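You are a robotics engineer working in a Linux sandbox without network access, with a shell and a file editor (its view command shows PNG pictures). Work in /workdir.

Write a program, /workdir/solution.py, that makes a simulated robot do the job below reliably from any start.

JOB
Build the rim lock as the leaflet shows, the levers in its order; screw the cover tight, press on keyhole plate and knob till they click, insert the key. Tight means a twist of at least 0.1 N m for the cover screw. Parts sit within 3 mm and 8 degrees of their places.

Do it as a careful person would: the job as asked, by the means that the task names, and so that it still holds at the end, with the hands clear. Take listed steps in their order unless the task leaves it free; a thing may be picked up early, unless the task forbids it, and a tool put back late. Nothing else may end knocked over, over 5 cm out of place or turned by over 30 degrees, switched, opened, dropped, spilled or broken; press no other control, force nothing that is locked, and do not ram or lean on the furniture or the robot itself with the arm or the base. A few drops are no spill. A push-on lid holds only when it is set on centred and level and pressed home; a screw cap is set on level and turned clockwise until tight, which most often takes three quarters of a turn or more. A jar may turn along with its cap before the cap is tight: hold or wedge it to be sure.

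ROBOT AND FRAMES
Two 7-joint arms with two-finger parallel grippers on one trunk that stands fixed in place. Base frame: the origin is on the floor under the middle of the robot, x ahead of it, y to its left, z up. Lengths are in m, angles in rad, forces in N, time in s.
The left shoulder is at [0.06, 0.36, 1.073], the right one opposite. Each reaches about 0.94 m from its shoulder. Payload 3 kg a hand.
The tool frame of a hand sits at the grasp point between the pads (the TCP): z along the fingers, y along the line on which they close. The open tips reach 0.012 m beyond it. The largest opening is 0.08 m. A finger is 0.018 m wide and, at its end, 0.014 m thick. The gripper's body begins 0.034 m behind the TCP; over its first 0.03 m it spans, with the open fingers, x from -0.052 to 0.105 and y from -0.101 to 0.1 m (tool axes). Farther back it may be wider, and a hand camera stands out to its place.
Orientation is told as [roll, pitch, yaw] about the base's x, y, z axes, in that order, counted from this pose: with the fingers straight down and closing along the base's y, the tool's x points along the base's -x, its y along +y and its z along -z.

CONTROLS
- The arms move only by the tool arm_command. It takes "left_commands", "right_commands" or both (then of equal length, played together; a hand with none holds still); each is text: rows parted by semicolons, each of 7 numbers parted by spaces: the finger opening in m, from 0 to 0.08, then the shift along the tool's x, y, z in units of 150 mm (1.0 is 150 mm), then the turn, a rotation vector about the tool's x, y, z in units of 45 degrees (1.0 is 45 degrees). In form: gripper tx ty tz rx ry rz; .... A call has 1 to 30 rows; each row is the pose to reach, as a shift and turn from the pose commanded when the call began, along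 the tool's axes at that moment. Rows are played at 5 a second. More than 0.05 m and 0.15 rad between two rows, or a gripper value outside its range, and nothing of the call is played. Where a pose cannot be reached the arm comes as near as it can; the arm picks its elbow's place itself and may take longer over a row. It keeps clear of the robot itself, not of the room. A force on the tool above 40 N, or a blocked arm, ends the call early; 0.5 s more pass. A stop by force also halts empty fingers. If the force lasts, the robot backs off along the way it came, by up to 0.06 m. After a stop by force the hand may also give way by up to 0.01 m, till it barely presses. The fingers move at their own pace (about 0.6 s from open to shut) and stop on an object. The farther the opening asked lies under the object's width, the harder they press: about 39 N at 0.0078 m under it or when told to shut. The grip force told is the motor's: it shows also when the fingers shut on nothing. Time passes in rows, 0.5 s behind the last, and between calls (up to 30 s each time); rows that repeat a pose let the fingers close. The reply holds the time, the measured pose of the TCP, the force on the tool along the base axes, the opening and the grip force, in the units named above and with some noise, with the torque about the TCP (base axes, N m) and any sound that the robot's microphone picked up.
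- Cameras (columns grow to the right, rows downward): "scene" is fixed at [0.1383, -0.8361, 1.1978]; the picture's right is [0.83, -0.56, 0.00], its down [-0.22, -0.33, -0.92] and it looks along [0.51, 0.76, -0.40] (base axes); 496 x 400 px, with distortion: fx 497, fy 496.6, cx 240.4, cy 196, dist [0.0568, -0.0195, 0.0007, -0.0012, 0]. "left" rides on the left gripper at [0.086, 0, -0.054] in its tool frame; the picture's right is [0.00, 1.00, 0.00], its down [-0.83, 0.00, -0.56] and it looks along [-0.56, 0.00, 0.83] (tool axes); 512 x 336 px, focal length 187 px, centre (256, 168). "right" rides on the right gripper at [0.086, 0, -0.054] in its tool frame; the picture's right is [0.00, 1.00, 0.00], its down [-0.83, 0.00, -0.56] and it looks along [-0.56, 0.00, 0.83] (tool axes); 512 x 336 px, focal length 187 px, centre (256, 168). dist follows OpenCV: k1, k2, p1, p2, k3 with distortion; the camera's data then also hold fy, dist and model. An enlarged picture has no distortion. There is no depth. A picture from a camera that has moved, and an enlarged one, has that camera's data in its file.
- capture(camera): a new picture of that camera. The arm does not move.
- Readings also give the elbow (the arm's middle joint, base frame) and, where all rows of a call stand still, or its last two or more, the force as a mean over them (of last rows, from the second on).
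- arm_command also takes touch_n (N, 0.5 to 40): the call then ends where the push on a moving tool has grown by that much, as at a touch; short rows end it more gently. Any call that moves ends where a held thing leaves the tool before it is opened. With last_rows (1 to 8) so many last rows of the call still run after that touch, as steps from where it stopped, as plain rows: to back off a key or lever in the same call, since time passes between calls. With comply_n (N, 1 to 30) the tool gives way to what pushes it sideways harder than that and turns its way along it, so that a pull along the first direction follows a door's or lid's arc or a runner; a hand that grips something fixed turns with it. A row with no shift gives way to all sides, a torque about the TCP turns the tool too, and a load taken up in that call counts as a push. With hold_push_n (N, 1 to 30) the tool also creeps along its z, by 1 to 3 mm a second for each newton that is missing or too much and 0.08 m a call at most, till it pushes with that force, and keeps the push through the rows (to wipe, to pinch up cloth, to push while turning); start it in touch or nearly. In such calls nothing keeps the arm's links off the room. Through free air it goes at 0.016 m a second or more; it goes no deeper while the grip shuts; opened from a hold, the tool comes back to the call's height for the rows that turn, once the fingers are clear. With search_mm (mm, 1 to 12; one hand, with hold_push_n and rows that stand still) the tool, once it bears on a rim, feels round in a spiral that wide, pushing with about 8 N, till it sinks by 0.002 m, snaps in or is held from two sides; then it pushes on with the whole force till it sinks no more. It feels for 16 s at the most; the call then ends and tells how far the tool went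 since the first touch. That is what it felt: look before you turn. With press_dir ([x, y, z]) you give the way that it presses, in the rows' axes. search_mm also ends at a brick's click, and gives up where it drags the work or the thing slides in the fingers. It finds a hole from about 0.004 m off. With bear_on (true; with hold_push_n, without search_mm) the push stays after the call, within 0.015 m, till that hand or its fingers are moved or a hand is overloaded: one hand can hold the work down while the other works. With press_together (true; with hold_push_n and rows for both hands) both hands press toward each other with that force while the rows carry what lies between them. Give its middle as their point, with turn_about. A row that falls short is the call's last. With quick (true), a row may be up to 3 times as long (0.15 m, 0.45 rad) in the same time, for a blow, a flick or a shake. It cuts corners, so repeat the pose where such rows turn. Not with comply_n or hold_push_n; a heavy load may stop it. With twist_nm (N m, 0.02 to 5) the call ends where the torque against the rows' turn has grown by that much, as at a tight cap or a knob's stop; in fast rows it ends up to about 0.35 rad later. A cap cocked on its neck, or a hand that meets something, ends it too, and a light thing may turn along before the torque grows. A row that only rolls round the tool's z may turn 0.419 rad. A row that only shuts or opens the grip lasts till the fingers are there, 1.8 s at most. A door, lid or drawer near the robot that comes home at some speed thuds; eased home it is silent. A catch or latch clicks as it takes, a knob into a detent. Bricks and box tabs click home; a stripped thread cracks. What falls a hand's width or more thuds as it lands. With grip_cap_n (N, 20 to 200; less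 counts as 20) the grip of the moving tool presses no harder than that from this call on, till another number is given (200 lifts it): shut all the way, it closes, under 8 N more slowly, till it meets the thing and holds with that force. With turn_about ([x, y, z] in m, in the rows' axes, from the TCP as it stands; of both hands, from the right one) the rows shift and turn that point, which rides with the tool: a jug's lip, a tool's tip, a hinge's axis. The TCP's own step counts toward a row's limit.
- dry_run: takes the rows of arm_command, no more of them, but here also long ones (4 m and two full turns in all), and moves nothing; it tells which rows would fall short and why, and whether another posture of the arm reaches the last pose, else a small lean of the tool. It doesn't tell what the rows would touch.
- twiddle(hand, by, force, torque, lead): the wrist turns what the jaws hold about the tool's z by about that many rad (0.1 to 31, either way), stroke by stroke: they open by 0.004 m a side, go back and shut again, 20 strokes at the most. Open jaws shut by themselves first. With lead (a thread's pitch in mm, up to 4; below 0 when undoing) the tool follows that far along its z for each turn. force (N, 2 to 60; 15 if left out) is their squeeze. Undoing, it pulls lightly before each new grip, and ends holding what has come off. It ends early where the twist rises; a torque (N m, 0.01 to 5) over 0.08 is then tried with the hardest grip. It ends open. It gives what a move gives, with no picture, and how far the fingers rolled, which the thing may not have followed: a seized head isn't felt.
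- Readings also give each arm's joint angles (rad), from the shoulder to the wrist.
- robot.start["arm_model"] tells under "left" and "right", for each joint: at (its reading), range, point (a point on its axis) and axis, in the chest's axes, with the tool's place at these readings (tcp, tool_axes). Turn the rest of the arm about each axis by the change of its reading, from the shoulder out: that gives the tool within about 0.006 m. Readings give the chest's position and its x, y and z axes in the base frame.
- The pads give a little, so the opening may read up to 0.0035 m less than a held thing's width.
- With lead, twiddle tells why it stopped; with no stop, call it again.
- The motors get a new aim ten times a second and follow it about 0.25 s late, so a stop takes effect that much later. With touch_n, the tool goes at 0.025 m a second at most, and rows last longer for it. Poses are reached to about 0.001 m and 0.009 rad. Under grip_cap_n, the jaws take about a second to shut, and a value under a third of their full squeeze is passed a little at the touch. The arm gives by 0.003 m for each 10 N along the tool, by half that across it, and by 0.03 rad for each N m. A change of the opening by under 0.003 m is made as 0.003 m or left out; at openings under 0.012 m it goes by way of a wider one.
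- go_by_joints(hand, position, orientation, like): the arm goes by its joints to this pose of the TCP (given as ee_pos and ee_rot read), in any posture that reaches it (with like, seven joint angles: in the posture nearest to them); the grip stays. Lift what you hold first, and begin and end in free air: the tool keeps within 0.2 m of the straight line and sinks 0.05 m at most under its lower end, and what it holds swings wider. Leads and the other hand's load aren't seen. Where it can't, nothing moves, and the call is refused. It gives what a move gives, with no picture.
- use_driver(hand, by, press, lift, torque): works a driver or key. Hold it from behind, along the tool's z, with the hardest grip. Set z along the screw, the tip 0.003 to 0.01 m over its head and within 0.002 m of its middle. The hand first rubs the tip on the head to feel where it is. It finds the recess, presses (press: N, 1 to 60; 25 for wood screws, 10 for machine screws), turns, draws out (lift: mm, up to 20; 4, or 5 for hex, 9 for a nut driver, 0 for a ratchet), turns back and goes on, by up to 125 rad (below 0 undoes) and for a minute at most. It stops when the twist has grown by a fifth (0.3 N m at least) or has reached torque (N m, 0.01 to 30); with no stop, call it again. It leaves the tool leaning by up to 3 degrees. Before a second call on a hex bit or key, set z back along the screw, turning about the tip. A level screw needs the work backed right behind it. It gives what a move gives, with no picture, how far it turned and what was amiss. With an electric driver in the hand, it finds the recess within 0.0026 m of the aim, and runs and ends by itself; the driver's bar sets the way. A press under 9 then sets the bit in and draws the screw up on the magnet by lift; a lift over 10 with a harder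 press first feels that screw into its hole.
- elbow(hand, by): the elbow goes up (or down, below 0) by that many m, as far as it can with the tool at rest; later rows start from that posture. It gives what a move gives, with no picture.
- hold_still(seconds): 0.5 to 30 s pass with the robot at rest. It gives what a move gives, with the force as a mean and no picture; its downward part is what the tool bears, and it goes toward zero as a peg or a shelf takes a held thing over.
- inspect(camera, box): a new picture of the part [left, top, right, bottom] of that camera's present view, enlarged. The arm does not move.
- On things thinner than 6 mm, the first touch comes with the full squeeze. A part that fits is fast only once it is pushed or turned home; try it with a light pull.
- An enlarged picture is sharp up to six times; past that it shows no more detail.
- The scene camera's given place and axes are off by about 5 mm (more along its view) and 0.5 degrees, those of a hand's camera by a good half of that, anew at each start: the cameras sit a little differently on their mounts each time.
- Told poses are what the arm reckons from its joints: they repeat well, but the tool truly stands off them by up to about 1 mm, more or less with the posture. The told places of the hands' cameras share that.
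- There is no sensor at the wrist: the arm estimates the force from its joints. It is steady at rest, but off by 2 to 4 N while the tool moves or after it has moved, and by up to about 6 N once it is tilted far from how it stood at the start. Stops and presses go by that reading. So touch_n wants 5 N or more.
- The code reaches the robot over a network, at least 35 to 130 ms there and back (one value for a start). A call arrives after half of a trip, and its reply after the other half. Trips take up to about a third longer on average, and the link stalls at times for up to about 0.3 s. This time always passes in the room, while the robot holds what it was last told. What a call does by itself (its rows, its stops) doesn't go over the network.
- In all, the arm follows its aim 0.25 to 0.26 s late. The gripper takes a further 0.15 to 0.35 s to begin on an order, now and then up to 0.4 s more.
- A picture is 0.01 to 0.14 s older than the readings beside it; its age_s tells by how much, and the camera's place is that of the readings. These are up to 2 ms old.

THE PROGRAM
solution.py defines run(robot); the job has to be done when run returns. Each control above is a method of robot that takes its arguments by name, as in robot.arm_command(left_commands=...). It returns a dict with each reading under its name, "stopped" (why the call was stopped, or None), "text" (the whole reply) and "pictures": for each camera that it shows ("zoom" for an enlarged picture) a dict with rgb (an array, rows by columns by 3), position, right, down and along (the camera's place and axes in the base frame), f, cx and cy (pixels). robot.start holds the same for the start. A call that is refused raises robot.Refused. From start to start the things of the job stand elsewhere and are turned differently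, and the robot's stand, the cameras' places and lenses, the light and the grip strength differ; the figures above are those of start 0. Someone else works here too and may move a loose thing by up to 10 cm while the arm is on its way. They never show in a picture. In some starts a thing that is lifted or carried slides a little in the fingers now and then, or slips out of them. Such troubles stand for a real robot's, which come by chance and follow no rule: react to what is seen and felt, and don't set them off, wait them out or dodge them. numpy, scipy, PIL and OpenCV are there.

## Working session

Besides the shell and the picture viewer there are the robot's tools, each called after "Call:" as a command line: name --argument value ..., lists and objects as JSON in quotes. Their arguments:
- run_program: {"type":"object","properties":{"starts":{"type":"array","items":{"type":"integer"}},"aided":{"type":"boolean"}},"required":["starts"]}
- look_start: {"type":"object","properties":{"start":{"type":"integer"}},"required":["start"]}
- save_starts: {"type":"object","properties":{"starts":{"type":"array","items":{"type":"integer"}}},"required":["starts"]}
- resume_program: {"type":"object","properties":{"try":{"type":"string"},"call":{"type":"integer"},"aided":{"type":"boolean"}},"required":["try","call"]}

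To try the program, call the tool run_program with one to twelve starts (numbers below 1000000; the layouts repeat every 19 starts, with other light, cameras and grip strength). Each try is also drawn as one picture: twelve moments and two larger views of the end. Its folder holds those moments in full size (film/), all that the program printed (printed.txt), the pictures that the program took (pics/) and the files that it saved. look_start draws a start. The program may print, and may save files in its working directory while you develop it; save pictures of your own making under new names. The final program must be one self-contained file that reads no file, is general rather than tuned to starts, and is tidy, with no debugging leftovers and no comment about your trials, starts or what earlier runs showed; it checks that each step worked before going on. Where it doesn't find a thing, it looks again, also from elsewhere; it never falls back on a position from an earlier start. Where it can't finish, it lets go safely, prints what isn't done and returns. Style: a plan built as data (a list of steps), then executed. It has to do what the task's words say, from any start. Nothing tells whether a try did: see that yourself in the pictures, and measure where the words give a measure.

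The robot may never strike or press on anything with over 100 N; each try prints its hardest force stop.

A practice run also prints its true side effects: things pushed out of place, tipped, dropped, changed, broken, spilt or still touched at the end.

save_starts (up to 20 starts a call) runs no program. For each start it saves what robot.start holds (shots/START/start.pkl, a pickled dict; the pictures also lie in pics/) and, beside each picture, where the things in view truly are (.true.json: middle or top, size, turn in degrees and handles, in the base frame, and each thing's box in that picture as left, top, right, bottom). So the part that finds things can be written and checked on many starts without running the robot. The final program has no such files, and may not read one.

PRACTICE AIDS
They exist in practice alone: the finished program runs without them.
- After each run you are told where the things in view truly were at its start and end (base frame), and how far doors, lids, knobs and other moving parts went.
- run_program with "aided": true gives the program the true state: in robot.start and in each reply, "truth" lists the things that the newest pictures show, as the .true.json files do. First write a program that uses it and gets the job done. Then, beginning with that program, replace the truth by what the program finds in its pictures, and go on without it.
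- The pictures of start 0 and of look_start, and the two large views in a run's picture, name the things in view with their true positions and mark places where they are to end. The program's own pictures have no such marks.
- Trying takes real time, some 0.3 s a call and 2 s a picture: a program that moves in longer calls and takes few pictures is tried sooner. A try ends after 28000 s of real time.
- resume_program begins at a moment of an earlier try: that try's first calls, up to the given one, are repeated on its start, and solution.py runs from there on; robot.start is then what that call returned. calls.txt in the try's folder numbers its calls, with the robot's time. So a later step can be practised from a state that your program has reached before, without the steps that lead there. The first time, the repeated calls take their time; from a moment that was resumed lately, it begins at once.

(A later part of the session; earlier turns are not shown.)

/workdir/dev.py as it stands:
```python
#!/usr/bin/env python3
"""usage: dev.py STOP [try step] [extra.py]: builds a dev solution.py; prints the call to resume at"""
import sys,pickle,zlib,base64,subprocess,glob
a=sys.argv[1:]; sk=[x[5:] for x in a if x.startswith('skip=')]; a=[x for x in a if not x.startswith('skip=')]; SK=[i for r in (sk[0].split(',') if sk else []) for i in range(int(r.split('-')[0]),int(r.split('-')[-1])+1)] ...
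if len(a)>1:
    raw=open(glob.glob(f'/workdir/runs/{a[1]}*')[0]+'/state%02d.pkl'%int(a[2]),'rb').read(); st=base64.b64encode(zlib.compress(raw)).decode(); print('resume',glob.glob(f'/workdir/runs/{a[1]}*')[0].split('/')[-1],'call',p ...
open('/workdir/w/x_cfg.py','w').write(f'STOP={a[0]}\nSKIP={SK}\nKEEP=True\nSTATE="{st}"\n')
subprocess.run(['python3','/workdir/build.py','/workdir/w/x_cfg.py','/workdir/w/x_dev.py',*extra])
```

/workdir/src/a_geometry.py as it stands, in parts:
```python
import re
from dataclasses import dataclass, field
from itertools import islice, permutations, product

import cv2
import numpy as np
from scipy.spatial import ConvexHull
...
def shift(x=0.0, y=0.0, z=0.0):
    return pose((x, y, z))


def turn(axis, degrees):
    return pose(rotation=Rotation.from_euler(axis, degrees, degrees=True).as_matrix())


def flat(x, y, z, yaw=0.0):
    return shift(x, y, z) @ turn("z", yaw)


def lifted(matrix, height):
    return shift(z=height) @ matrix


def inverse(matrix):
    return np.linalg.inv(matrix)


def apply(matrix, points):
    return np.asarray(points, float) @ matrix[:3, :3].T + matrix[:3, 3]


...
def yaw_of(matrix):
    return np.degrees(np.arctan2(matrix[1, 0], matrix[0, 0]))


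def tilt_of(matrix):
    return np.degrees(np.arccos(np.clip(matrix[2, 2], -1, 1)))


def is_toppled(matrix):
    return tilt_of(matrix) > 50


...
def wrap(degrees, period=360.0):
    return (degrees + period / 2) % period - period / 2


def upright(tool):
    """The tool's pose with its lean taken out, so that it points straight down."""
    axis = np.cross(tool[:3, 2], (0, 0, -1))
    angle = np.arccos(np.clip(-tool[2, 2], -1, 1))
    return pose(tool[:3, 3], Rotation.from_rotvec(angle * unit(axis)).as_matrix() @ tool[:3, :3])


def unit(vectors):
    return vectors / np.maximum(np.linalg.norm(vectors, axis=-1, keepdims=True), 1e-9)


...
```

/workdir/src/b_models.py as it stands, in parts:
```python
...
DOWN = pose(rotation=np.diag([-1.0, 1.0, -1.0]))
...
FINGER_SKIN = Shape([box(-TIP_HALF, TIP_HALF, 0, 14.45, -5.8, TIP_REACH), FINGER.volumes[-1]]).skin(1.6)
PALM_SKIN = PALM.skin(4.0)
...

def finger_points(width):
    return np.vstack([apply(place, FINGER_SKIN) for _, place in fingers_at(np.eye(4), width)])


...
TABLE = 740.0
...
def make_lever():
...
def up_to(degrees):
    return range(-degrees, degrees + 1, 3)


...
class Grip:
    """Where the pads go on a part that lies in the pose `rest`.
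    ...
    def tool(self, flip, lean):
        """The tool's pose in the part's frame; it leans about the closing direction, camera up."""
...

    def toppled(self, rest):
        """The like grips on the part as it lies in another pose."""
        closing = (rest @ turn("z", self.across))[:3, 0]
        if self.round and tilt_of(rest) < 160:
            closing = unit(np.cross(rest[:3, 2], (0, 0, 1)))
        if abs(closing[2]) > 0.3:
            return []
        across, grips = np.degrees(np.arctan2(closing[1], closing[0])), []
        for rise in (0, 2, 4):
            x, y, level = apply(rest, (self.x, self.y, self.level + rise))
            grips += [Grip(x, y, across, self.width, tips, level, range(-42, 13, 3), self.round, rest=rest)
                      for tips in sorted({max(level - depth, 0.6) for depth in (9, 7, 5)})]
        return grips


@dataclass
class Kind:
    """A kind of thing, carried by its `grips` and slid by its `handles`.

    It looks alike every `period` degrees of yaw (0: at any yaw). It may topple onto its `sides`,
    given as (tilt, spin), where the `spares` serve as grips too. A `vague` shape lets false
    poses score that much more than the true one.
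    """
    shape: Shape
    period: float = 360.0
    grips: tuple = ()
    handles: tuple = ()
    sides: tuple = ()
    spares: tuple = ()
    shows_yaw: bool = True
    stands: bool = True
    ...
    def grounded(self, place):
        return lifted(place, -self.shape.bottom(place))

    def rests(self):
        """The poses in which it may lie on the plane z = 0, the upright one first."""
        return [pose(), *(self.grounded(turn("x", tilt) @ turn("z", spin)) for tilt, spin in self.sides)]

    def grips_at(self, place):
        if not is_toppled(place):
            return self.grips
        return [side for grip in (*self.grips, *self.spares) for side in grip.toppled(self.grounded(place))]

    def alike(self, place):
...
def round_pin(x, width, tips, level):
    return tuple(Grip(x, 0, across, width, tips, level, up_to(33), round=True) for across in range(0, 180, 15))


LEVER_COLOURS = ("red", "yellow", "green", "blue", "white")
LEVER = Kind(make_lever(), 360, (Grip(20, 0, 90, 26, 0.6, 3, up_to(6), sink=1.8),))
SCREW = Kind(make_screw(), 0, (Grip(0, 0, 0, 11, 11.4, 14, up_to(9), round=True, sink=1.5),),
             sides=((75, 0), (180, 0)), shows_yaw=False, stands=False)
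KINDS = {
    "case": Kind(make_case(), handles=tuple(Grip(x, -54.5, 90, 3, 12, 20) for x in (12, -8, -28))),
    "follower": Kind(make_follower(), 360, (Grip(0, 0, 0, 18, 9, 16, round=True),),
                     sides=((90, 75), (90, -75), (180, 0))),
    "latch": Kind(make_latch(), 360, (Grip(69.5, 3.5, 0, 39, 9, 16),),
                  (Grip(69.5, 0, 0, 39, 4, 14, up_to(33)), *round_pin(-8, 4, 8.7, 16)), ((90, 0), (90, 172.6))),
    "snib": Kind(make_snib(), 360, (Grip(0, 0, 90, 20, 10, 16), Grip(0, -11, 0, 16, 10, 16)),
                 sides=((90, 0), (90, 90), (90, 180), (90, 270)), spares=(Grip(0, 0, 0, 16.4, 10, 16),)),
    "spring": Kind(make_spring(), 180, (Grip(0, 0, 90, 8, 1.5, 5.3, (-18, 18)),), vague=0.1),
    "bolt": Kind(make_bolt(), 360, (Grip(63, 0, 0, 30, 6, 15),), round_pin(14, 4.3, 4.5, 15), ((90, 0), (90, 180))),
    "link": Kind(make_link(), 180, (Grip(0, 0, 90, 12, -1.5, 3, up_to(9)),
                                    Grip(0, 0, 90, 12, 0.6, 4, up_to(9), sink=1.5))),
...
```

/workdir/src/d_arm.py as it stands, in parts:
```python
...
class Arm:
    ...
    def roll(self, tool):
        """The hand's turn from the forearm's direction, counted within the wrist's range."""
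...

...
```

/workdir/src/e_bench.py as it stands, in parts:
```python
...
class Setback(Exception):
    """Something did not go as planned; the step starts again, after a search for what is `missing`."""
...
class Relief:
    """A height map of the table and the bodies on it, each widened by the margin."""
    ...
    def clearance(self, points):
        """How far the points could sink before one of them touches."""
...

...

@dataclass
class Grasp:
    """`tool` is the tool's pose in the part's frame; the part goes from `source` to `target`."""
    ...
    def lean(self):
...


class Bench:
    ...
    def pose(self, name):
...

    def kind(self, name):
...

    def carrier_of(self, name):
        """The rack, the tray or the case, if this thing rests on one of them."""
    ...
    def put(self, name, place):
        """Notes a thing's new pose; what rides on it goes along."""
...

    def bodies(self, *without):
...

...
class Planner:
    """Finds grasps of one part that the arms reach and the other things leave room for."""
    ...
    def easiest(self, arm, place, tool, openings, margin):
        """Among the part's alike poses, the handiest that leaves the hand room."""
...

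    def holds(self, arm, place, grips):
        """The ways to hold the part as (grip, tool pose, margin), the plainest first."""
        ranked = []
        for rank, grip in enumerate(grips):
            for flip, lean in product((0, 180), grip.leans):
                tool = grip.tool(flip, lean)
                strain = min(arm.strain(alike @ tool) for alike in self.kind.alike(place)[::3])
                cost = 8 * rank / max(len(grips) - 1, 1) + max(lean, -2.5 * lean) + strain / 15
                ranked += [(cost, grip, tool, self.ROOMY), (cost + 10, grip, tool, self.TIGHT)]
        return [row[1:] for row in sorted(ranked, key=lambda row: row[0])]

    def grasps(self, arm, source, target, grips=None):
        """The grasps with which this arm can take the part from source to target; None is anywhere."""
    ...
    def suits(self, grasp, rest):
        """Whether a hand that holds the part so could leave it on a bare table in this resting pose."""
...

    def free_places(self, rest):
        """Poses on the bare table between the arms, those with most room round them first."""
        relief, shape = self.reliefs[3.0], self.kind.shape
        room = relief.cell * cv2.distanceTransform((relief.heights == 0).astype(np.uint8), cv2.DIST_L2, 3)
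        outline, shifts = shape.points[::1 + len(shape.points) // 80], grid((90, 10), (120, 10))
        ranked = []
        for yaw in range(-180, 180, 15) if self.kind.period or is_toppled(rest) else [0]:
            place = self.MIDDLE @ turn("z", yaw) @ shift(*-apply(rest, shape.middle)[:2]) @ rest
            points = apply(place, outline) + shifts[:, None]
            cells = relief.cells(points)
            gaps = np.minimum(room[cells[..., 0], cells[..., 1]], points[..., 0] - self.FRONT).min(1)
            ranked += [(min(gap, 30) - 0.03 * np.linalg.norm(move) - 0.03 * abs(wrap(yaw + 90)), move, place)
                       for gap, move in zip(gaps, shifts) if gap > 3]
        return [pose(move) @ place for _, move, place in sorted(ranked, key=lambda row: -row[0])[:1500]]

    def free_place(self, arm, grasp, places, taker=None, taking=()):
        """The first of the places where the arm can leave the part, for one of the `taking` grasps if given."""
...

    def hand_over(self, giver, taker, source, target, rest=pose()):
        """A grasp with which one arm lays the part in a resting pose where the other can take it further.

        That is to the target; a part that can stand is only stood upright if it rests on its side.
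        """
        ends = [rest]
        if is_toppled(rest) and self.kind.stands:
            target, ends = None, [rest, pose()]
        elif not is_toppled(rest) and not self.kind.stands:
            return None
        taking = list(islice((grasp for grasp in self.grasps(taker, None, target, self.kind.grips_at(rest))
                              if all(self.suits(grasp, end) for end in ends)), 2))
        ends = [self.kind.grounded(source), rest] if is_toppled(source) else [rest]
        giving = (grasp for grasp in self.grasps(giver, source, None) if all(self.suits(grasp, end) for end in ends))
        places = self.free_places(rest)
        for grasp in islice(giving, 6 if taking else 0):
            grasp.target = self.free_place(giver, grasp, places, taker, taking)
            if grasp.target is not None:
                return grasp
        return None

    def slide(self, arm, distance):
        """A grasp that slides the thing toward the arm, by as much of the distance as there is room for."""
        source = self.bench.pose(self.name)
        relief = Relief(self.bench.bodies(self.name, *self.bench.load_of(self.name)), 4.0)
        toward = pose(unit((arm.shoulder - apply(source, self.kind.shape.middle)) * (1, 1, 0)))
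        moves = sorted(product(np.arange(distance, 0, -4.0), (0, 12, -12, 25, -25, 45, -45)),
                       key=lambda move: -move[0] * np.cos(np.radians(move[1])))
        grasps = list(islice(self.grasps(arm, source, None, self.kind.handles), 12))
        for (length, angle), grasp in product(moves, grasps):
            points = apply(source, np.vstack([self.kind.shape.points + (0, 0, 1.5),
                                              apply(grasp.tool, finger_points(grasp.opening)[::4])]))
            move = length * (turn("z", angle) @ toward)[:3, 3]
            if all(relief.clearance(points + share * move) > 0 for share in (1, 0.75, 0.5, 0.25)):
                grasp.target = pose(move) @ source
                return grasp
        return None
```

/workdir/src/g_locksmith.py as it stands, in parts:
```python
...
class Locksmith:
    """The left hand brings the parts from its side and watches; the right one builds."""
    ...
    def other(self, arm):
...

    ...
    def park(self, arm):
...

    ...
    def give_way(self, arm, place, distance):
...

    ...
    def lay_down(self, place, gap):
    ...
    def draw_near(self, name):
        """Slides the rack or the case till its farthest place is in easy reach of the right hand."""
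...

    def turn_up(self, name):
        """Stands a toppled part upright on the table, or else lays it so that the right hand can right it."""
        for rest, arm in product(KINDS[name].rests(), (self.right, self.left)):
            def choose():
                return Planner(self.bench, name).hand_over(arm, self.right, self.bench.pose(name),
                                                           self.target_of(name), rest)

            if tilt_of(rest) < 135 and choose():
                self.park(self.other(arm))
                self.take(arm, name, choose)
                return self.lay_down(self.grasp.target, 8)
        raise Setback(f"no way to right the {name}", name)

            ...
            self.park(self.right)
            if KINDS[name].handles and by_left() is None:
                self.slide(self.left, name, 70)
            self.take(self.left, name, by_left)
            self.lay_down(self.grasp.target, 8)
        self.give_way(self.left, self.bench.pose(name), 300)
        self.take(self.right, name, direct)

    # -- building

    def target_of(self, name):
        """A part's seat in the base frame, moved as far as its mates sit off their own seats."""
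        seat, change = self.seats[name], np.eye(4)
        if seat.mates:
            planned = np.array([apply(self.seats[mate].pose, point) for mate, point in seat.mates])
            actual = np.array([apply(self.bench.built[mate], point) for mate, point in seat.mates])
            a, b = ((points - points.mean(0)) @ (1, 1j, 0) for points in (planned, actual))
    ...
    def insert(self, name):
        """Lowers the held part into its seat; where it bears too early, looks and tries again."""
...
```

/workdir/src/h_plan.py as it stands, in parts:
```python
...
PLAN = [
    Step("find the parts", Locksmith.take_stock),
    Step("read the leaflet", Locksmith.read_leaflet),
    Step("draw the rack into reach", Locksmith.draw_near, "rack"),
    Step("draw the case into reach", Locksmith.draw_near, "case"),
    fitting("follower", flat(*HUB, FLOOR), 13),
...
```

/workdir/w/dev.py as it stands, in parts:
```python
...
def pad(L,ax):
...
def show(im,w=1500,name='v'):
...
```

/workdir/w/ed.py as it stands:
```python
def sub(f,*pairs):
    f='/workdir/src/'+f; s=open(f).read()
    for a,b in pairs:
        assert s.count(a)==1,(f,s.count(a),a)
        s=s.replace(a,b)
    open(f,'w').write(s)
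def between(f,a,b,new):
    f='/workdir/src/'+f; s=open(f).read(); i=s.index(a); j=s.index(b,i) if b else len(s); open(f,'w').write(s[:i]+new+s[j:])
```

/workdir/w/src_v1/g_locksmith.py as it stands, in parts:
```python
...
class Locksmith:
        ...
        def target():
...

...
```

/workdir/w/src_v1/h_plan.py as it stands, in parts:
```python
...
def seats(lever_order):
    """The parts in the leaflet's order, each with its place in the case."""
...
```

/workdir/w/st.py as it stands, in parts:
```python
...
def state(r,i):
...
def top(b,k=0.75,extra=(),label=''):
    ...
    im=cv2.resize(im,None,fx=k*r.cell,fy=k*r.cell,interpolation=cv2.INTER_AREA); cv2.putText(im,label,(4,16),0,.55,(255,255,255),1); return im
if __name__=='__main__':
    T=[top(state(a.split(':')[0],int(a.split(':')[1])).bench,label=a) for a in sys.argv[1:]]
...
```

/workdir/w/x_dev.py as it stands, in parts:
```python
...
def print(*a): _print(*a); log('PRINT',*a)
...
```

```bash
cd /workdir/w; cat > t_top4.py <<'E'
from st import *
import time,glob
def turn_up(w,name):
    b=w.bench
    for rest,arm in product(KINDS[name].rests(),(w.right,w.left)):
        if tilt_of(rest)<135:
            g=Planner(b,name).hand_over(arm,w.right,b.pose(name),w.target_of(name),rest)
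            if g:
                b.loose[name]=g.target; return '%s%.0f>%.0f'%(arm.side[0],tilt_of(g.source@g.tool@DOWN),tilt_of(g.target))
def dry(w,name):
    b=w.bench; out=[]
    direct=lambda:next(Planner(b,name).grasps(w.right,b.pose(name),w.target_of(name)),None)
    for _ in range(3):
        if is_toppled(b.pose(name)) and (KINDS[name].stands or direct() is None):
            o=turn_up(w,name); out.append(o or 'FAIL')
            if not o: return ','.join(out)
    g=direct(); out.append('D%.0f/%.0f'%(tilt_of(g.source@g.tool@DOWN),tilt_of(g.target@g.tool@DOWN)) if g else 'NODIRECT'); return ','.join(out)
run=sys.argv[1]
for name in sys.argv[2:]:
    idx=next(i for i,s in enumerate(PLAN) if s.skill is Locksmith.fit and s.arguments[0]==name)
    for rest,side in zip(KINDS[name].rests()[1:],KINDS[name].sides):
        res=[]; t0=time.process_time()
        for yaw in range(0,360,60):
            w=state(run,4)
            for s in PLAN[4:idx]:
                if s.skill is Locksmith.fit: n=s.arguments[0]
                elif s.skill is Locksmith.fit_lever: n=w.lever_order[s.arguments[0]]
                else: continue
                w.bench.loose.pop(n); w.bench.built[n]=w.seats[n].pose
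            w.bench.loose[name]=flat(680,0,TABLE,yaw+7)@shift(*-apply(rest,KINDS[name].shape.middle)[:2])@rest
            res.append(dry(w,name))
        print(name,side,' | '.join(res),'%.0fs each'%((time.process_time()-t0)/6),flush=True)
E
(timeout 560 python3 t_top4.py 031_start24 follower latch snib bolt > /tmp/a.txt 2>&1 &) ; timeout 560 python3 t_top4.py 031_start24 "first screw" spindle key knob; sleep 5; cat /tmp/a.txt
```

```text
first screw (75, 0) D15/60 | D15/60 | D18/57 | r0>75,D18/57 | D18/57 | D18/57 7s each
first screw (180, 0) FAIL | FAIL | FAIL | FAIL | FAIL | FAIL 5s each
spindle (90, 0) r0>90,D33/57 | r0>90,D33/57 | r0>90,D33/57 | r0>90,D33/57 | D33/57 | D33/57 2s each
key (90, 90) FAIL | r0>90,D27/63 | r3>90,D27/63 | r0>90,D27/63 | D27/63 | D27/63 1s each
key (90, 270) FAIL | FAIL | FAIL | FAIL | FAIL | FAIL 2s each
knob (64, 0) r0>0,D3/3 | r0>0,D3/3 | FAIL | l0>0,D3/3 | r0>0,D3/3 | r0>0,D3/3 2s each
knob (180, 0) FAIL | FAIL | FAIL | FAIL | FAIL | FAIL 8s each
follower (90, 75) r12>90,r33>0,D6/6 | r12>90,r33>0,D6/6 | l33>0,D6/6 | r12>90,r33>0,D6/6 | r33>0,D6/6 | r33>0,D6/6 5s each
follower (90, -75) r12>90,r33>0,D6/6 | r12>90,r33>0,D6/6 | r12>90,r33>0,D6/6 | r12>90,r33>0,D6/6 | r33>0,D6/6 | r33>0,D6/6 9s each
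follower (180, 0) FAIL | FAIL | FAIL | FAIL | FAIL | FAIL 8s each
```

```bash
sleep 100; cat /tmp/a.txt
```

```text
follower (90, 75) r12>90,r33>0,D6/6 | r12>90,r33>0,D6/6 | l33>0,D6/6 | r12>90,r33>0,D6/6 | r33>0,D6/6 | r33>0,D6/6 5s each
follower (90, -75) r12>90,r33>0,D6/6 | r12>90,r33>0,D6/6 | r12>90,r33>0,D6/6 | r12>90,r33>0,D6/6 | r33>0,D6/6 | r33>0,D6/6 9s each
follower (180, 0) FAIL | FAIL | FAIL | FAIL | FAIL | FAIL 8s each
latch (90, 0) r0>90,r33>0,D0/0 | r0>90,r33>0,D0/0 | r0>90,r33>0,D0/0 | FAIL | r33>0,D0/0 | FAIL 8s each
latch (90, 172.6) FAIL | FAIL | FAIL | r0>90,r33>0,D0/0 | r33>0,D0/0 | FAIL 12s each
```

```bash
sleep 120; cat /tmp/a.txt
```

```text
follower (90, 75) r12>90,r33>0,D6/6 | r12>90,r33>0,D6/6 | l33>0,D6/6 | r12>90,r33>0,D6/6 | r33>0,D6/6 | r33>0,D6/6 5s each
follower (90, -75) r12>90,r33>0,D6/6 | r12>90,r33>0,D6/6 | r12>90,r33>0,D6/6 | r12>90,r33>0,D6/6 | r33>0,D6/6 | r33>0,D6/6 9s each
follower (180, 0) FAIL | FAIL | FAIL | FAIL | FAIL | FAIL 8s each
latch (90, 0) r0>90,r33>0,D0/0 | r0>90,r33>0,D0/0 | r0>90,r33>0,D0/0 | FAIL | r33>0,D0/0 | FAIL 8s each
latch (90, 172.6) FAIL | FAIL | FAIL | r0>90,r33>0,D0/0 | r33>0,D0/0 | FAIL 12s each
```

```bash
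pkill -f t_top4; cd /workdir/w; cat > t_top5.py <<'E'
from st import *
import time
w=state('031_start24',4); name='latch'; b=w.bench
rest=KINDS[name].rests()[int(sys.argv[1])]
b.loose[name]=flat(680,0,TABLE,int(sys.argv[2]))@shift(*-apply(rest,KINDS[name].shape.middle)[:2])@rest
P=Planner(b,name); src=b.pose(name)
print(len(FINGER_SKIN),len(PALM_SKIN))
for r in KINDS[name].rests():
  for arm in (w.right,w.left):
    t0=time.process_time()
    ends=[r,pose()] if is_toppled(r) else [r]
    taking=list(islice((g for g in P.grasps(w.right,None,None if is_toppled(r) else w.target_of(name),P.kind.grips_at(r)) if all(P.suits(g,e) for e in ends)),50))
    giving=[g for g in P.grasps(arm,src,None) if all(P.suits(g,e) for e in [P.kind.grounded(src),r])]
    print(round(tilt_of(r)),arm.side,len(taking),len(giving),[(round(tilt_of(g.source@g.tool@DOWN)),round(arm.roll(g.source@g.tool))) for g in giving[:12]],'%.1f'%(time.process_time()-t0))
    print('   taking',[(round(tilt_of(r@g.tool@DOWN)),round(yaw_of(upright(r@g.tool)))) for g in taking[:8]])
    pl=P.free_places(r); print('   yaws',sorted({round(yaw_of(p@inverse(r))) for p in pl}))
E
python3 t_top5.py 1 187; python3 t_top5.py 2 7
```

```text
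1432 6752
0 right 48 0 [] 1.3
   taking [(0, -90), (3, -90), (0, 90), (6, -90), (3, -90), (3, 90), (9, -90), (0, -90)]
   yaws [-180, -165, -150, -135, -120, -105, -90, -75, -60, -45, -30, -15, 0, 15, 30, 45, 60, 75, 90, 105, 120, 135, 150, 165]
0 left 48 0 [] 1.0
   taking [(0, -90), (3, -90), (0, 90), (6, -90), (3, -90), (3, 90), (9, -90), (0, -90)]
   yaws [-180, -165, -150, -135, -120, -105, -90, -75, -60, -45, -30, -15, 0, 15, 30, 45, 60, 75, 90, 105, 120, 135, 150, 165]
90 right 12 0 [] 2.2
   taking [(33, -90), (33, -90), (36, -90), (36, -90), (36, -90), (36, -90), (33, -90), (33, -90)]
   yaws [-180, -165, -150, -135, -120, -105, -90, -75, -60, -45, -30, -15, 0, 15, 30, 45, 60, 75, 90, 105, 120, 135, 150, 165]
90 left 12 0 [] 2.3
   taking [(33, -90), (33, -90), (36, -90), (36, -90), (36, -90), (36, -90), (33, -90), (33, -90)]
   yaws [-180, -165, -150, -135, -120, -105, -90, -75, -60, -45, -30, -15, 0, 15, 30, 45, 60, 75, 90, 105, 120, 135, 150, 165]
90 right 6 0 [] 2.2
   taking [(33, -90), (33, -90), (36, -90), (33, -90), (33, -90), (36, -90)]
   yaws [-180, -165, -150, -135, -120, -105, -90, -75, -60, -45, -30, -15, 0, 15, 30, 45, 60, 75, 90, 105, 120, 135, 150, 165]
90 left 6 0 [] 2.2
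   taking [(33, -90), (33, -90), (36, -90), (33, -90), (33, -90), (36, -90)]
   yaws [-180, -165, -150, -135, -120, -105, -90, -75, -60, -45, -30, -15, 0, 15, 30, 45, 60, 75, 90, 105, 120, 135, 150, 165]
1432 6752
0 right 48 0 [] 1.2
   taking [(0, -90), (3, -90), (0, 90), (6, -90), (3, -90), (3, 90), (9, -90), (0, -90)]
   yaws [-180, -165, -150, -135, -120, -105, -90, -75, -60, -45, -30, -15, 0, 15, 30, 45, 60, 75, 90, 105, 120, 135, 150, 165]
0 left 48 0 [] 1.2
   taking [(0, -90), (3, -90), (0, 90), (6, -90), (3, -90), (3, 90), (9, -90), (0, -90)]
   yaws [-180, -165, -150, -135, -120, -105, -90, -75, -60, -45, -30, -15, 0, 15, 30, 45, 60, 75, 90, 105, 120, 135, 150, 165]
90 right 12 0 [] 2.2
   taking [(33, -90), (33, -90), (36, -90), (36, -90), (36, -90), (36, -90), (33, -90), (33, -90)]
   yaws [-180, -165, -150, -135, -120, -105, -90, -75, -60, -45, -30, -15, 0, 15, 30, 45, 60, 75, 90, 105, 120, 135, 150, 165]
90 left 12 0 [] 2.2
   taking [(33, -90), (33, -90), (36, -90), (36, -90), (36, -90), (36, -90), (33, -90), (33, -90)]
   yaws [-180, -165, -150, -135, -120, -105, -90, -75, -60, -45, -30, -15, 0, 15, 30, 45, 60, 75, 90, 105, 120, 135, 150, 165]
90 right 6 0 [] 2.2
   taking [(33, -90), (33, -90), (36, -90), (33, -90), (33, -90), (36, -90)]
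   yaws [-180, -165, -150, -135, -120, -105, -90, -75, -60, -45, -30, -15, 0, 15, 30, 45, 60, 75, 90, 105, 120, 135, 150, 165]
90 left 6 0 [] 2.1
   taking [(33, -90), (33, -90), (36, -90), (33, -90), (33, -90), (36, -90)]
   yaws [-180, -165, -150, -135, -120, -105, -90, -75, -60, -45, -30, -15, 0, 15, 30, 45, 60, 75, 90, 105, 120, 135, 150, 165]
```

```bash
cd /workdir/w; cat > /tmp/x.py <<'E'
import sys; sys.path.insert(0,'/workdir/w')
from st import *
T=[]
for i,y in ((1,187),(2,7)):
    w=state('031_start24',4); name='latch'; b=w.bench
    rest=KINDS[name].rests()[i]
    b.loose[name]=flat(680,0,TABLE,y)@shift(*-apply(rest,KINDS[name].shape.middle)[:2])@rest
    T.append(top(b))
    P=Planner(b,name); src=b.pose(name)
    for arm in (w.right,w.left):
        G=list(P.grasps(arm,src,None)); print(len(G),[(round(tilt_of(g.source@g.tool@DOWN)),round(arm.roll(g.source@g.tool)),P.suits(g,P.kind.grounded(src))) for g in G[:10]])
    for g in P.kind.grips_at(src): print(np.array([g.x,g.y,g.across,g.tips,g.level]))
show(pad(T,1))
E
python3 /tmp/x.py
```

```text
0 []
0 []
[ 647.45    2.55 -173.      4.5    13.5 ]
[ 647.45    2.55 -173.      6.5    13.5 ]
[ 647.45    2.55 -173.      8.5    13.5 ]
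[ 647.2     4.54 -173.      4.5    13.5 ]
[ 647.2     4.54 -173.      6.5    13.5 ]
[ 647.2     4.54 -173.      8.5    13.5 ]
[ 646.96    6.52 -173.      4.5    13.5 ]
[ 646.96    6.52 -173.      6.5    13.5 ]
[ 646.96    6.52 -173.      8.5    13.5 ]
0 []
0 []
[ 649.15  -10.34 -173.      2.25   11.25]
[ 649.15  -10.34 -173.      4.25   11.25]
[ 649.15  -10.34 -173.      6.25   11.25]
[ 649.4   -12.32 -173.      2.25   11.25]
[ 649.4   -12.32 -173.      4.25   11.25]
[ 649.4   -12.32 -173.      6.25   11.25]
[ 649.64  -14.31 -173.      2.25   11.25]
[ 649.64  -14.31 -173.      4.25   11.25]
[ 649.64  -14.31 -173.      6.25   11.25]
```

View /workdir/w/v.png

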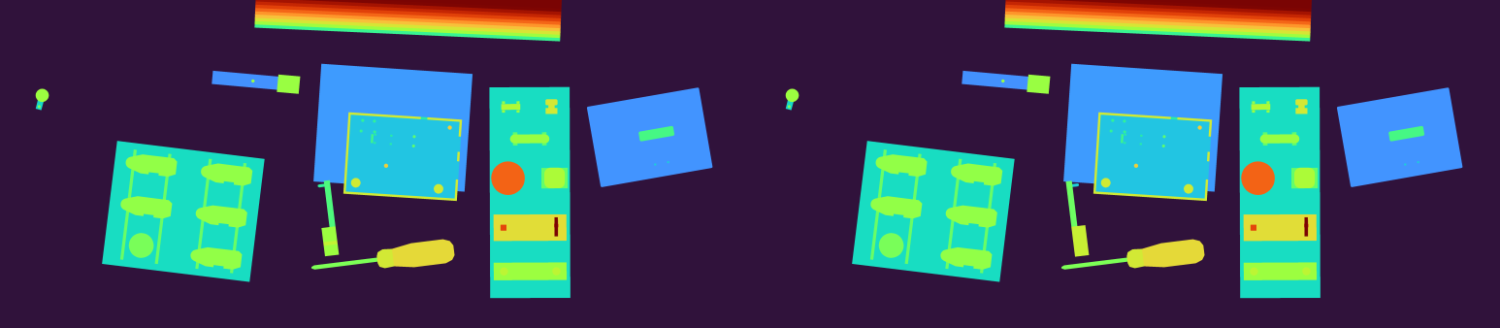

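```bash
cd /workdir/w; cp -r ../src src_v4; cat > /tmp/e.py <<'E'
import sys; sys.path.insert(0,'/workdir/w')
from ed import *
sub('a_geometry.py',("import re\nfrom dataclasses import dataclass, field\nfrom itertools import islice, permutations, product\n",
 "import re\nfrom collections import Counter\nfrom dataclasses import dataclass, field\nfrom functools import lru_cache\nfrom itertools import chain, islice, permutations, product\n"))
sub('b_models.py',("def finger_points(width):","@lru_cache(maxsize=64)\ndef finger_points(width):"))
between('b_models.py','    def toppled(self, rest):','@dataclass\nclass Kind','''    def toppled(self, rest):
        """The like grips on the part as it lies in another pose."""
        change = rest @ inverse(self.rest)
        closing = (change @ turn("z", self.across))[:3, 0]
        if self.round and tilt_of(rest) < 160:
            closing = unit(np.cross(rest[:3, 2], (0, 0, 1)))
        if abs(closing[2]) > 0.3:
            return []
        across, grips = np.degrees(np.arctan2(closing[1], closing[0])), []
        for rise in (0, 2, 4):
            x, y, level = apply(change, (self.x, self.y, self.level + rise))
            grips += [Grip(x, y, across, self.width, tips, level, range(-42, 13, 3), self.round, rest=rest)
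                      for tips in sorted({max(level - depth, 0.6) for depth in (9, 7, 5)})]
        return grips


''')
sub('b_models.py',
('''    """A kind of thing, carried by its `grips` and slid by its `handles`.

    It looks alike every `period` degrees of yaw (0: at any yaw). It may topple onto its `sides`,
    given as (tilt, spin), where the `spares` serve as grips too. A `vague` shape lets false
    poses score that much more than the true one.
''','''    """A kind of thing, carried by its `grips` or else by its `spares`, and slid by its `handles`.

    It looks alike every `period` degrees of yaw (0: at any yaw). It may topple onto its `sides`,
    given as (tilt, spin). A `vague` shape lets false poses score that much more than the true one.
'''),
('''    def grips_at(self, place):
        if not is_toppled(place):
            return self.grips
        return [side for grip in (*self.grips, *self.spares) for side in grip.toppled(self.grounded(place))]
''','''    def grips_at(self, place, spare=False):
        """The grips, or the spares, on the thing as it lies in this pose."""
        grips = self.spares if spare else self.grips
        if not is_toppled(place):
            return [grip for grip in grips if not is_toppled(grip.rest)]
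        return [side for grip in grips for side in grip.toppled(self.grounded(place))]
'''),
('''LEVER = Kind(make_lever(), 360, (Grip(20, 0, 90, 26, 0.6, 3, up_to(6), sink=1.8),))
''','''LEVER = Kind(make_lever(), 360, (Grip(20, 0, 90, 26, 0.6, 3, up_to(6), sink=1.8),),
             spares=(Grip(46, 0, 90, 26, 0.6, 3, up_to(6), sink=1.8), Grip(27, 0, 0, 70, 0.6, 3, up_to(6), sink=1.8)))
'''),
('''                     sides=((90, 75), (90, -75), (180, 0))),
''','''                     sides=((90, 75), (90, -75), (180, 0)),
                     spares=(*(Grip(0, 0, across, 18, 9, 16, round=True) for across in (45, 90, 135)),
                             end_to_end(0, 20))),
'''),
('''*round_pin(-8, 4, 8.7, 16)), ((90, 0), (90, 172.6))),
''','''*round_pin(-8, 4, 8.7, 16)), ((90, 0), (90, 172.6)),
                  (Grip(59, 0, 90, 20, 5, 12), Grip(40, 0, 90, 8, 0.6, 6), end_to_end(62, 19))),
'''),
('''round_pin(14, 4.3, 4.5, 15), ((90, 0), (90, 180))),
''','''round_pin(14, 4.3, 4.5, 15), ((90, 0), (90, 180)),
                 (Grip(58, 0, 90, 24, 6, 13), Grip(14, 0, 90, 4.3, 7, 14), end_to_end(58, 20))),
'''),
('''LEVER_COLOURS = (''','''def end_to_end(x, height):
    """A grip on the top and the underside of a part that lies on its side."""
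    return Grip(x, -height / 2, 90, height, -7, 0, rest=turn("x", 90))


LEVER_COLOURS = ('''),
)
sub('e_bench.py',
('''        ranked = []
        for yaw in range(-180, 180, 15) if self.kind.period or is_toppled(rest) else [0]:
''','''        ranked, yaws = [], range(-180, 180, 15) if self.kind.period or is_toppled(rest) else [0]
        for yaw in yaws:
'''),
('''            ranked += [(min(gap, 30) - 0.03 * np.linalg.norm(move) - 0.03 * abs(wrap(yaw + 90)), move, place)
                       for gap, move in zip(gaps, shifts) if gap > 3]
        return [pose(move) @ place for _, move, place in sorted(ranked, key=lambda row: -row[0])[:1500]]
''','''            merits = np.minimum(gaps, 30) - 0.03 * np.linalg.norm(shifts, axis=1) - 0.03 * abs(wrap(yaw + 90))
            ranked += [(merits[i], pose(shifts[i]) @ place)
                       for i in np.argsort(-merits)[:960 // len(yaws)] if gaps[i] > 3]
        return [place for _, place in sorted(ranked, key=lambda row: -row[0])]
'''))
between('e_bench.py','    def hand_over(','    def slide(','''    def suited(self, arm, source, target, lying, rests):
        """Grasps on the part as it is `lying` that suit the resting poses: a few for each way the pads face."""
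        faced = Counter()
        for grasp in chain(*(self.grasps(arm, source, target, self.kind.grips_at(lying, spare))
                             for spare in (False, True))):
            facing = tuple(np.rint(grasp.tool[:3, 1]))
            if faced[facing] < 3 and all(self.suits(grasp, rest) for rest in rests):
                faced[facing] += 1
                yield grasp

    def hand_over(self, giver, taker, source, target, rest):
        """A grasp with which one arm lays the part in a resting pose where the other can take it further.

        That is to the target; a part that can stand is only stood upright if it rests on its side.
        """
        if not is_toppled(rest):
            taking = self.grasps(taker, None, target) if self.kind.stands else ()
        elif self.kind.stands:
            taking = self.suited(taker, None, None, rest, [rest, pose()])
        else:
            taking = self.suited(taker, None, target, rest, [rest])
        taking = list(islice((grasp for grasp in taking if self.suits(grasp, rest)), 2))
        rests = [self.kind.grounded(source), rest] if is_toppled(source) else [rest]
        places = self.free_places(rest)
        for grasp in self.suited(giver, source, None, source, rests) if taking else ():
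            grasp.target = self.free_place(giver, grasp, places, taker, taking)
            if grasp.target is not None:
                return grasp
        return None

''')
between('g_locksmith.py','    def turn_up(self','    # -- building','''    def relay(self, name, arms):
        """Lays a part where the right hand can take it further, upright if possible; tells whether an arm could."""
        rests = KINDS[name].rests() if is_toppled(self.bench.pose(name)) else [pose()]
        for rest, arm in product(rests, arms):
            def choose():
                return Planner(self.bench, name).hand_over(arm, self.right, self.bench.pose(name),
                                                           self.target_of(name), rest)

            if tilt_of(rest) < 135 and choose():
                self.park(self.other(arm))
                self.take(arm, name, choose)
                self.lay_down(self.grasp.target, 8)
                return True
        return False

    def fetch(self, name):
        """Gets a part into the right hand, by way of a free place on the table where that is plainer."""
        def direct(source):
            return next(Planner(self.bench, name).grasps(self.right, source, self.target_of(name)), None)

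        kind, plainest = KINDS[name], direct(None)
        if plainest is None:
            self.draw_near("case")
            raise Setback(f"no way to put the {name} in its place", "case")
        if self.bench.carrier_of(name) == "rack" and direct(self.bench.pose(name)) is None:
            self.draw_near("rack")
        for _ in range(3):
            toppled = is_toppled(self.bench.pose(name))
            grasp = None if toppled and kind.stands else direct(self.bench.pose(name))
            if grasp:
                if not toppled and grasp.lean() > plainest.lean() + 4:
                    self.relay(name, [self.left])
                self.give_way(self.left, self.bench.pose(name), 300)
                return self.take(self.right, name, lambda: direct(self.bench.pose(name)))
            if not self.relay(name, [self.right, self.left] if toppled else [self.left, self.right]):
                if toppled or not kind.handles:
                    break
                self.park(self.right)
                self.slide(self.left, name, 70)
        raise Setback(f"no way to take the {name} to its place", name)

''')
sub('g_locksmith.py',("        for _ in range(3):\n            toppled = is_toppled","        for _ in range(4):\n            toppled = is_toppled"))
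E
python3 /tmp/e.py; cat > t_plan5.py <<'E'
from st import *
import time
def dry(w,name):
    out=[]; b=w.bench; t0=time.process_time()
    def take(arm,name,choose):
        g=choose()
        if g is None: raise Setback('none')
        w.grasp=g; out.append('%s%.0f%s'%(arm.side[0],tilt_of(g.source@g.tool@DOWN),'' if any(g.grip is x for x in KINDS[name].grips) else '*%.0f'%g.grip.width))
    def lay(place,gap): b.loose[name]=place; out[-1]+='>%.0f'%tilt_of(place)
    def slide(arm,name,d):
        g=Planner(b,name).slide(arm,d)
        if g is None: raise Setback('noslide')
        b.put(name,g.target); out.append('S')
    w.take,w.lay_down,w.slide=take,lay,slide; w.park=lambda a:None
    try: w.fetch(name); out[-1]+='/%.0f'%tilt_of(w.grasp.target@w.grasp.tool@DOWN)
    except Setback as e: out.append('FAIL')
    return ','.join(out)+('(%.0fs)'%(time.process_time()-t0) if time.process_time()-t0>6 else '')
def names(w):
    return [s.arguments[0] if s.skill is Locksmith.fit else w.lever_order[s.arguments[0]] for s in PLAN if s.skill in(Locksmith.fit,Locksmith.fit_lever)]
def build(w,n): w.bench.loose.pop(n); w.bench.built[n]=w.seats[n].pose
if __name__=='__main__':
  if sys.argv[1]=='all':
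    for d in sys.argv[2:]:
        w=state(d,4); res=[]
        for n in names(w): res.append(n[:4]+':'+dry(w,n)); build(w,n)
        print(d,' '.join(res),flush=True)
  else:
    rng=np.random.default_rng(1); runs=['031_start%d'%i for i in range(24,36)]
    for name in sys.argv[2:]:
        for rest,side in zip(KINDS[name].rests(),[0,*KINDS[name].sides]):
            if side and side[0]==180: continue
            res=[]
            for k in range(int(sys.argv[1])):
                w=state(runs[rng.integers(12)],4)
                for n in names(w):
                    if n==name: break
                    build(w,n)
                G=Relief(w.bench.bodies(name),0.5); sh=KINDS[name].shape
                while True:
                    p=flat(rng.uniform(620,800),rng.uniform(-250,200) if name in('latch','bolt','follower','rose') or 'lever' in name else rng.uniform(-300,0),TABLE,rng.uniform(0,360))@shift(*-apply(rest,sh.middle)[:2])@rest
                    c=G.clearance(apply(p,sh.points))
                    if c>-0.1: break
                    if c>-3.1 and G.clearance(apply(p,sh.points)[:,None]).max()<-2.9+apply(p,sh.points)[:,2].max()-TABLE+.2: p=lifted(p,-c); break
                w.bench.loose[name]=p; res.append(dry(w,name))
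            print(name,side,' | '.join(res),flush=True)
E
(timeout 500 python3 t_plan5.py all 030_start20 030_start21 030_start22 030_start23 031_start{24..35} > /tmp/a.txt 2>&1 &) ; timeout 300 python3 t_plan5.py 6 latch bolt; cat /tmp/a.txt
```

```text
latch 0 r0/0 | r0/0 | l0>0,r0/0 | r0/0 | l0>0,r0/0 | r0/0
latch (90, 0) r0*19>90,r33*39>0,r0/0(13s) | r0*39>90,r33*39>0,r0/0(12s) | r12*19>90,r33*39>0,r0/0(13s) | r3*39>90,r0*39>90,r0*39>90,r0*39>90,FAIL(40s) | r0*39>90,r33*39>0,r0/0(13s) | r0*39>90,r33*39>0,r0/0(14s)
030_start20 foll:l0>0,r6/6 latc:l0>0,r0/0 snib:r0/0 spri:r18/18 bolt:S,l0>0,r0/0 link:r0/0 red :l0>0,r0/0 yell:l0>0,r0/0 gree:r0/0 blue:l0>0,r0/0 whit:l0>0,r0/0 cove:r0/0 firs:r0/0 seco:r0/0 spin:r3/3 keyh:r0/0 rose:l0>0,r3/3 key:r3/0 knob:r3/3
030_start21 foll:l0>0,r0/0 latc:S,l6>0,r0/0 snib:r0/0 spri:r18/18 bolt:l9>0,r0/0 link:r0/0 red :r3/3 yell:l0>0,r0/0 gree:r0/0 blue:l0>0,r3/3 whit:l0>0,r0/0 cove:r0/0 firs:r0/0 seco:r0/0 spin:r0/0 keyh:r0/0 rose:l0>0,r0/0 key:r3/0 knob:r0/0
030_start22 foll:l0>0,r3/3 latc:l0>0,r0/0 snib:r0/0 spri:r18/18 bolt:S,l6>0,r0/0 link:r0/0 red :l0>0,r0/0 yell:l0>0,r0/0 gree:r0/0 blue:l0>0,r3/3 whit:l0>0,r0/0 cove:r0/0 firs:r0/0 seco:r0/0 spin:r3/3 keyh:r0/0 rose:l0>0,r3/3 key:r3/0 knob:r3/3
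030_start23 foll:l0>0,r6/6 latc:l0>0,r0/0 snib:r9/9 spri:r18/18 bolt:l21>0,r0/0 link:r0/0 red :l0>0,r0/0 yell:l0>0,r0/0 gree:r0/0 blue:l0>0,r3/3 whit:l0>0,r0/0 cove:r0/0 firs:r0/0 seco:r0/0 spin:r6/6 keyh:r0/0 rose:l0>0,r6/6 key:r3/0 knob:r6/6
031_start24 foll:l0>0,r6/6 latc:l0>0,r0/0 snib:r0/0 spri:r18/18 bolt:S,l0>0,r0/0 link:r0/0 red :l0>0,r0/0 yell:l0>0,r0/0 gree:r0/0 blue:l0>0,r0/0 whit:l0>0,r0/0 cove:r0/0 firs:r0/0 seco:r0/0 spin:r3/3 keyh:r0/0 rose:l0>0,r3/3 key:r3/0 knob:r3/3
031_start25 foll:l0>0,r6/6 latc:l21>0,r0/0 snib:r0/0 spri:r18/18 bolt:l6>0,r0/0 link:r0/0 red :l0>0,r0/0 yell:l0>0,r0/0 gree:r0/0 blue:l0>0,r3/3 whit:l0>0,r0/0 cove:r0/0 firs:r0/0 seco:r0/0 spin:r6/6 keyh:r0/0 rose:l0>0,r6/6 key:r3/0 knob:r6/6
031_start26 foll:l3>0,r0/0 latc:l0>0,r0/0 snib:r6/6 spri:r18/18 bolt:l0>0,r0/0 link:r0/0 red :r0/0 yell:l0>0,r0/0 gree:r0/0 blue:l0>0,r0/0 whit:l0>0,r0/0 cove:r0/0 firs:r0/0 seco:r0/0 spin:r0/0 keyh:r0/0 rose:l0>0,r0/0 key:r3/0 knob:r0/0
031_start27 foll:l0>0,r3/3 latc:l12>0,r0/0 snib:r0/0 spri:r18/18 bolt:S,l0>0,r0/0 link:r0/0 red :r0/0 yell:l0>0,r0/0 gree:r0/0 blue:l0>0,r3/3 whit:l0>0,r0/0 cove:r0/0 firs:r0/0 seco:r0/0 spin:r3/3 keyh:r0/0 rose:l0>0,r3/3 key:r3/0 knob:r3/3
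031_start28 foll:l0>0,r0/0 latc:S,l0>0,r0/0 snib:r0/0 spri:r18/18 bolt:S,l6>0,r0/0 link:r0/0 red :l0>0,r0/0 yell:l0>0,r0/0 gree:r0/0 blue:l0>0,r3/3 whit:l0>0,r0/0 cove:r0/0 firs:r0/0 seco:r0/0 spin:r0/0 keyh:r6/6 rose:l0>0,r0/0 key:r3/0 knob:r0/0
031_start29 foll:l0>0,r12/12 latc:S,l9>0,r0/0 snib:r6/6 spri:r18/18 bolt:l9>0,r0/0 link:r9/9 red :l0>0,r0/0 yell:l0>0,r0/0 gree:r0/0 blue:l0>0,r0/0 whit:l0>0,r0/0 cove:r0/0 firs:r0/0 seco:r0/0 spin:r9/9 keyh:r0/0 rose:l0>0,r9/9 key:r3/0 knob:r9/9
031_start30 foll:l0>0,r0/0 latc:l0>0,r0/0 snib:r0/0 spri:r18/18 bolt:l6>0,r0/0 link:r0/0 red :l0>0,r0/0 yell:l0>0,r0/0 gree:r0/0 blue:l0>0,r0/0 whit:l0>0,r0/0 cove:r0/0 firs:r0/0 seco:r0/0 spin:r0/0 keyh:r0/0 rose:l0>0,r0/0 key:r3/0 knob:r0/0
031_start31 foll:l6>0,r3/3 latc:S,l3>0,r0/0 snib:r0/0 spri:r18/18 bolt:l12>0,r0/0 link:r0/0 red :l0>0,r0/0 yell:l0>0,r0/0 gree:r0/0 blue:l0>0,r3/3 whit:l0>0,r0/0 cove:r0/0 firs:r0/0 seco:r0/0 spin:r3/3 keyh:r0/0 rose:l0>0,r3/3 key:r3/0 knob:r3/3
031_start32 foll:l0>0,r3/3 latc:l6>0,r0/0 snib:r6/6 spri:r18/18 bolt:l15>0,r0/0 link:r0/0 red :l0>0,r0/0 yell:l0>0,r0/0 gree:r0/0 blue:l0>0,r0/0 whit:l0>0,r0/0 cove:r0/0 firs:r0/0 seco:r0/0 spin:r3/3 keyh:r0/0 rose:l0>0,r3/3 key:r3/0 knob:r3/3
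031_start33 foll:l0>0,r9/9 latc:S,l0>0,r0/0 snib:r12/12 spri:r18/18 bolt:l18>0,r0/0 link:r0/0 red :r0/0 yell:l0>0,r0/0 gree:r0/0 blue:l0>0,r0/0 whit:l0>0,r0/0 cove:r0/0 firs:r0/0 seco:r0/0 spin:r6/6 keyh:r0/0 rose:r6/6 key:r3/0 knob:r6/6
031_start34 foll:l0>0,r9/9 latc:l6>0,r0/0 snib:r0/0 spri:r18/18 bolt:l6>0,r0/0 link:r0/0 red :l0>0,r0/0 yell:l0>0,r0/0 gree:r0/0 blue:l0>0,r3/3 whit:l0>0,r0/0 cove:r0/0 firs:r0/0 seco:r0/0 spin:r6/6 keyh:r0/0 rose:l0>0,r6/6 key:r3/0 knob:r6/6
031_start35 foll:l0>0,r0/0 latc:l15>0,r0/0 snib:r0/0 spri:r18/18 bolt:l21>0,r0/0 link:r0/0 red :l0>0,r0/0 yell:l0>0,r0/0 gree:r0/0 blue:l0>0,r0/0 whit:l0>0,r0/0 cove:r0/0 firs:r3/3 seco:r0/0 spin:r0/0 keyh:r0/0 rose:l0>0,r0/0 key:r3/0 knob:r0/0
```

```bash
cd /workdir/w; timeout 200 python3 -m cProfile -s cumtime t_plan5.py 1 latch 2>&1 | head -50
```

```text
latch 0 r0/0
latch (90, 0) r33*39>0,r0/0
latch (90, 172.6) l36*39>0,r0/0
         3370293 function calls (3355547 primitive calls) in 10.585 seconds

   Ordered by: cumulative time

   ncalls  tottime  percall  cumtime  percall filename:lineno(function)
    391/1    0.012    0.000   10.589   10.589 {built-in method builtins.exec}
        1    0.003    0.003   10.589   10.589 t_plan5.py:1(<module>)
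        3    0.000    0.000    8.696    2.899 t_plan5.py:3(dry)
        3    0.000    0.000    8.695    2.898 g_locksmith.py:307(fetch)
        2    0.000    0.000    8.271    4.136 g_locksmith.py:292(relay)
        5    0.004    0.001    8.270    1.654 g_locksmith.py:296(choose)
        5    0.001    0.000    8.117    1.623 e_bench.py:203(hand_over)
        9    0.023    0.003    7.225    0.803 e_bench.py:193(suited)
     1293    0.023    0.000    4.690    0.004 e_bench.py:141(grasps)
     9631    0.026    0.000    4.538    0.000 e_bench.py:125(easiest)
        5    0.000    0.000    3.728    0.746 t_plan5.py:5(take)
     3532    0.007    0.000    3.444    0.001 {built-in method builtins.all}
9743/9719    0.009    0.000    3.243    0.000 {built-in method builtins.next}
    10918    0.030    0.000    3.161    0.000 e_bench.py:128(<genexpr>)
     9631    0.019    0.000    3.132    0.000 e_bench.py:118(has_room)
     2038    0.028    0.000    2.675    0.001 e_bench.py:161(suits)
     3282    0.006    0.000    2.659    0.001 e_bench.py:199(<genexpr>)
       56    0.005    0.000    2.555    0.046 __init__.py:1(<module>)
     1268    0.300    0.000    2.048    0.002 a_geometry.py:226(hides)
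    26197    0.238    0.000    1.924    0.000 d_arm.py:59(roll)
    479/1    0.005    0.000    1.777    1.777 <frozen importlib._bootstrap>:1349(_find_and_load)
    478/1    0.003    0.000    1.777    1.777 <frozen importlib._bootstrap>:1304(_find_and_load_unlocked)
    458/1    0.003    0.000    1.777    1.777 <frozen importlib._bootstrap>:911(_load_unlocked)
    373/1    0.002    0.000    1.777    1.777 <frozen importlib._bootstrap_external>:1017(exec_module)
   1132/3    0.003    0.000    1.774    0.591 <frozen importlib._bootstrap>:480(_call_with_frames_removed)
        1    0.000    0.000    1.773    1.773 st.py:1(<module>)
        1    0.000    0.000    1.766    1.766 dev.py:1(<module>)
        1    0.000    0.000    1.711    1.711 h_plan.py:1(<module>)
    11822    0.027    0.000    1.705    0.000 d_arm.py:69(reaches)
        1    0.000    0.000    1.693    1.693 g_locksmith.py:1(<module>)
        1    0.000    0.000    1.686    1.686 f_lookout.py:1(<module>)
        1    0.000    0.000    1.678    1.678 e_bench.py:1(<module>)
        1    0.000    0.000    1.671    1.671 d_arm.py:1(<module>)
        1    0.003    0.003    1.654    1.654 b_models.py:1(<module>)
   128466    1.451    0.000    1.451    0.000 {method 'reduce' of 'numpy.ufunc' objects}
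     6340    0.493    0.000    1.402    0.000 a_geometry.py:232(passes)
    26197    0.301    0.000    1.317    0.000 d_arm.py:53(forearm)
     5531    0.365    0.000    1.074    0.000 e_bench.py:34(clearance)
    14855    0.012    0.000    1.005    0.000 {method 'sum' of 'numpy.ndarray' objects}
    14855    0.007    0.000    0.994    0.000 _methods.py:49(_sum)
    12103    0.013    0.000    0.967    0.000 d_arm.py:65(strain)
        1    0.000    0.000    0.871    0.871 a_geometry.py:1(<module>)
```

```bash
cd /workdir/w; cat > /tmp/x.py <<'E'
import sys; sys.path.insert(0,'/workdir/w')
from t_plan5 import *
name=sys.argv[1]; kind=KINDS[name]
for run in ['031_start%d'%i for i in range(24,36)]:
    w=state(run,4); b=w.bench
    for n in names(w):
        if n==name: break
        build(w,n)
    P=Planner(b,name); out=[]
    for rest in kind.rests()[1:3]:
        t0=time.process_time()
        taking=list(islice(P.suited(w.right,None,None,rest,[rest,pose()]),2))
        side=[p for p in P.free_places(rest) if any(P.easiest(w.right,p,g.tool,[g.opening],P.ROOMY) is not None for g in taking)]
        final=list(islice(P.grasps(w.right,None,w.target_of(name)),2))
        ups=P.free_places(pose())
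        res=[[sum(P.free_place(arm,g,[p],w.right,final) is not None for p in ups) for g in taking] for arm in (w.right,w.left)]
        out.append((len(side),res,[round(tilt_of(g.tool@DOWN)) for g in taking]))
    print(run,out,flush=True)
E
timeout 280 python3 /tmp/x.py latch
```

```text
031_start24 [(147, [[19, 19], [21, 16]], [57, 57]), (209, [[27, 23], [8, 7]], [57, 57])]
031_start25 [(88, [[4, 2], [1, 1]], [57, 57]), (101, [[3, 4], [9, 7]], [57, 57])]
031_start26 [(39, [[0, 0], [0, 0]], [57, 57]), (34, [[2, 2], [0, 0]], [57, 57])]
031_start27 [(68, [[1, 1], [0, 0]], [57, 57]), (60, [[10, 10], [1, 0]], [57, 57])]
031_start28 [(53, [[3, 3], [3, 2]], [57, 57]), (68, [[3, 3], [0, 0]], [57, 57])]
031_start29 [(233, [[48, 44], [42, 42]], [57, 57]), (292, [[67, 66], [57, 42]], [57, 57])]
031_start30 [(39, [[3, 3], [1, 1]], [57, 57]), (81, [[17, 12], [1, 0]], [57, 57])]
031_start31 [(70, [[1, 1], [1, 1]], [57, 57]), (80, [[0, 0], [0, 0]], [57, 57])]
031_start32 [(123, [[7, 6], [8, 7]], [57, 57]), (161, [[11, 10], [0, 1]], [57, 57])]
031_start33 [(88, [[0, 0], [0, 0]], [57, 57]), (112, [[0, 0], [0, 0]], [57, 57])]
031_start34 [(162, [[23, 22], [6, 9]], [57, 57]), (187, [[18, 18], [0, 0]], [57, 57])]
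031_start35 [(28, [[2, 1], [0, 0]], [57, 57]), (26, [[5, 5], [0, 0]], [57, 57])]
```

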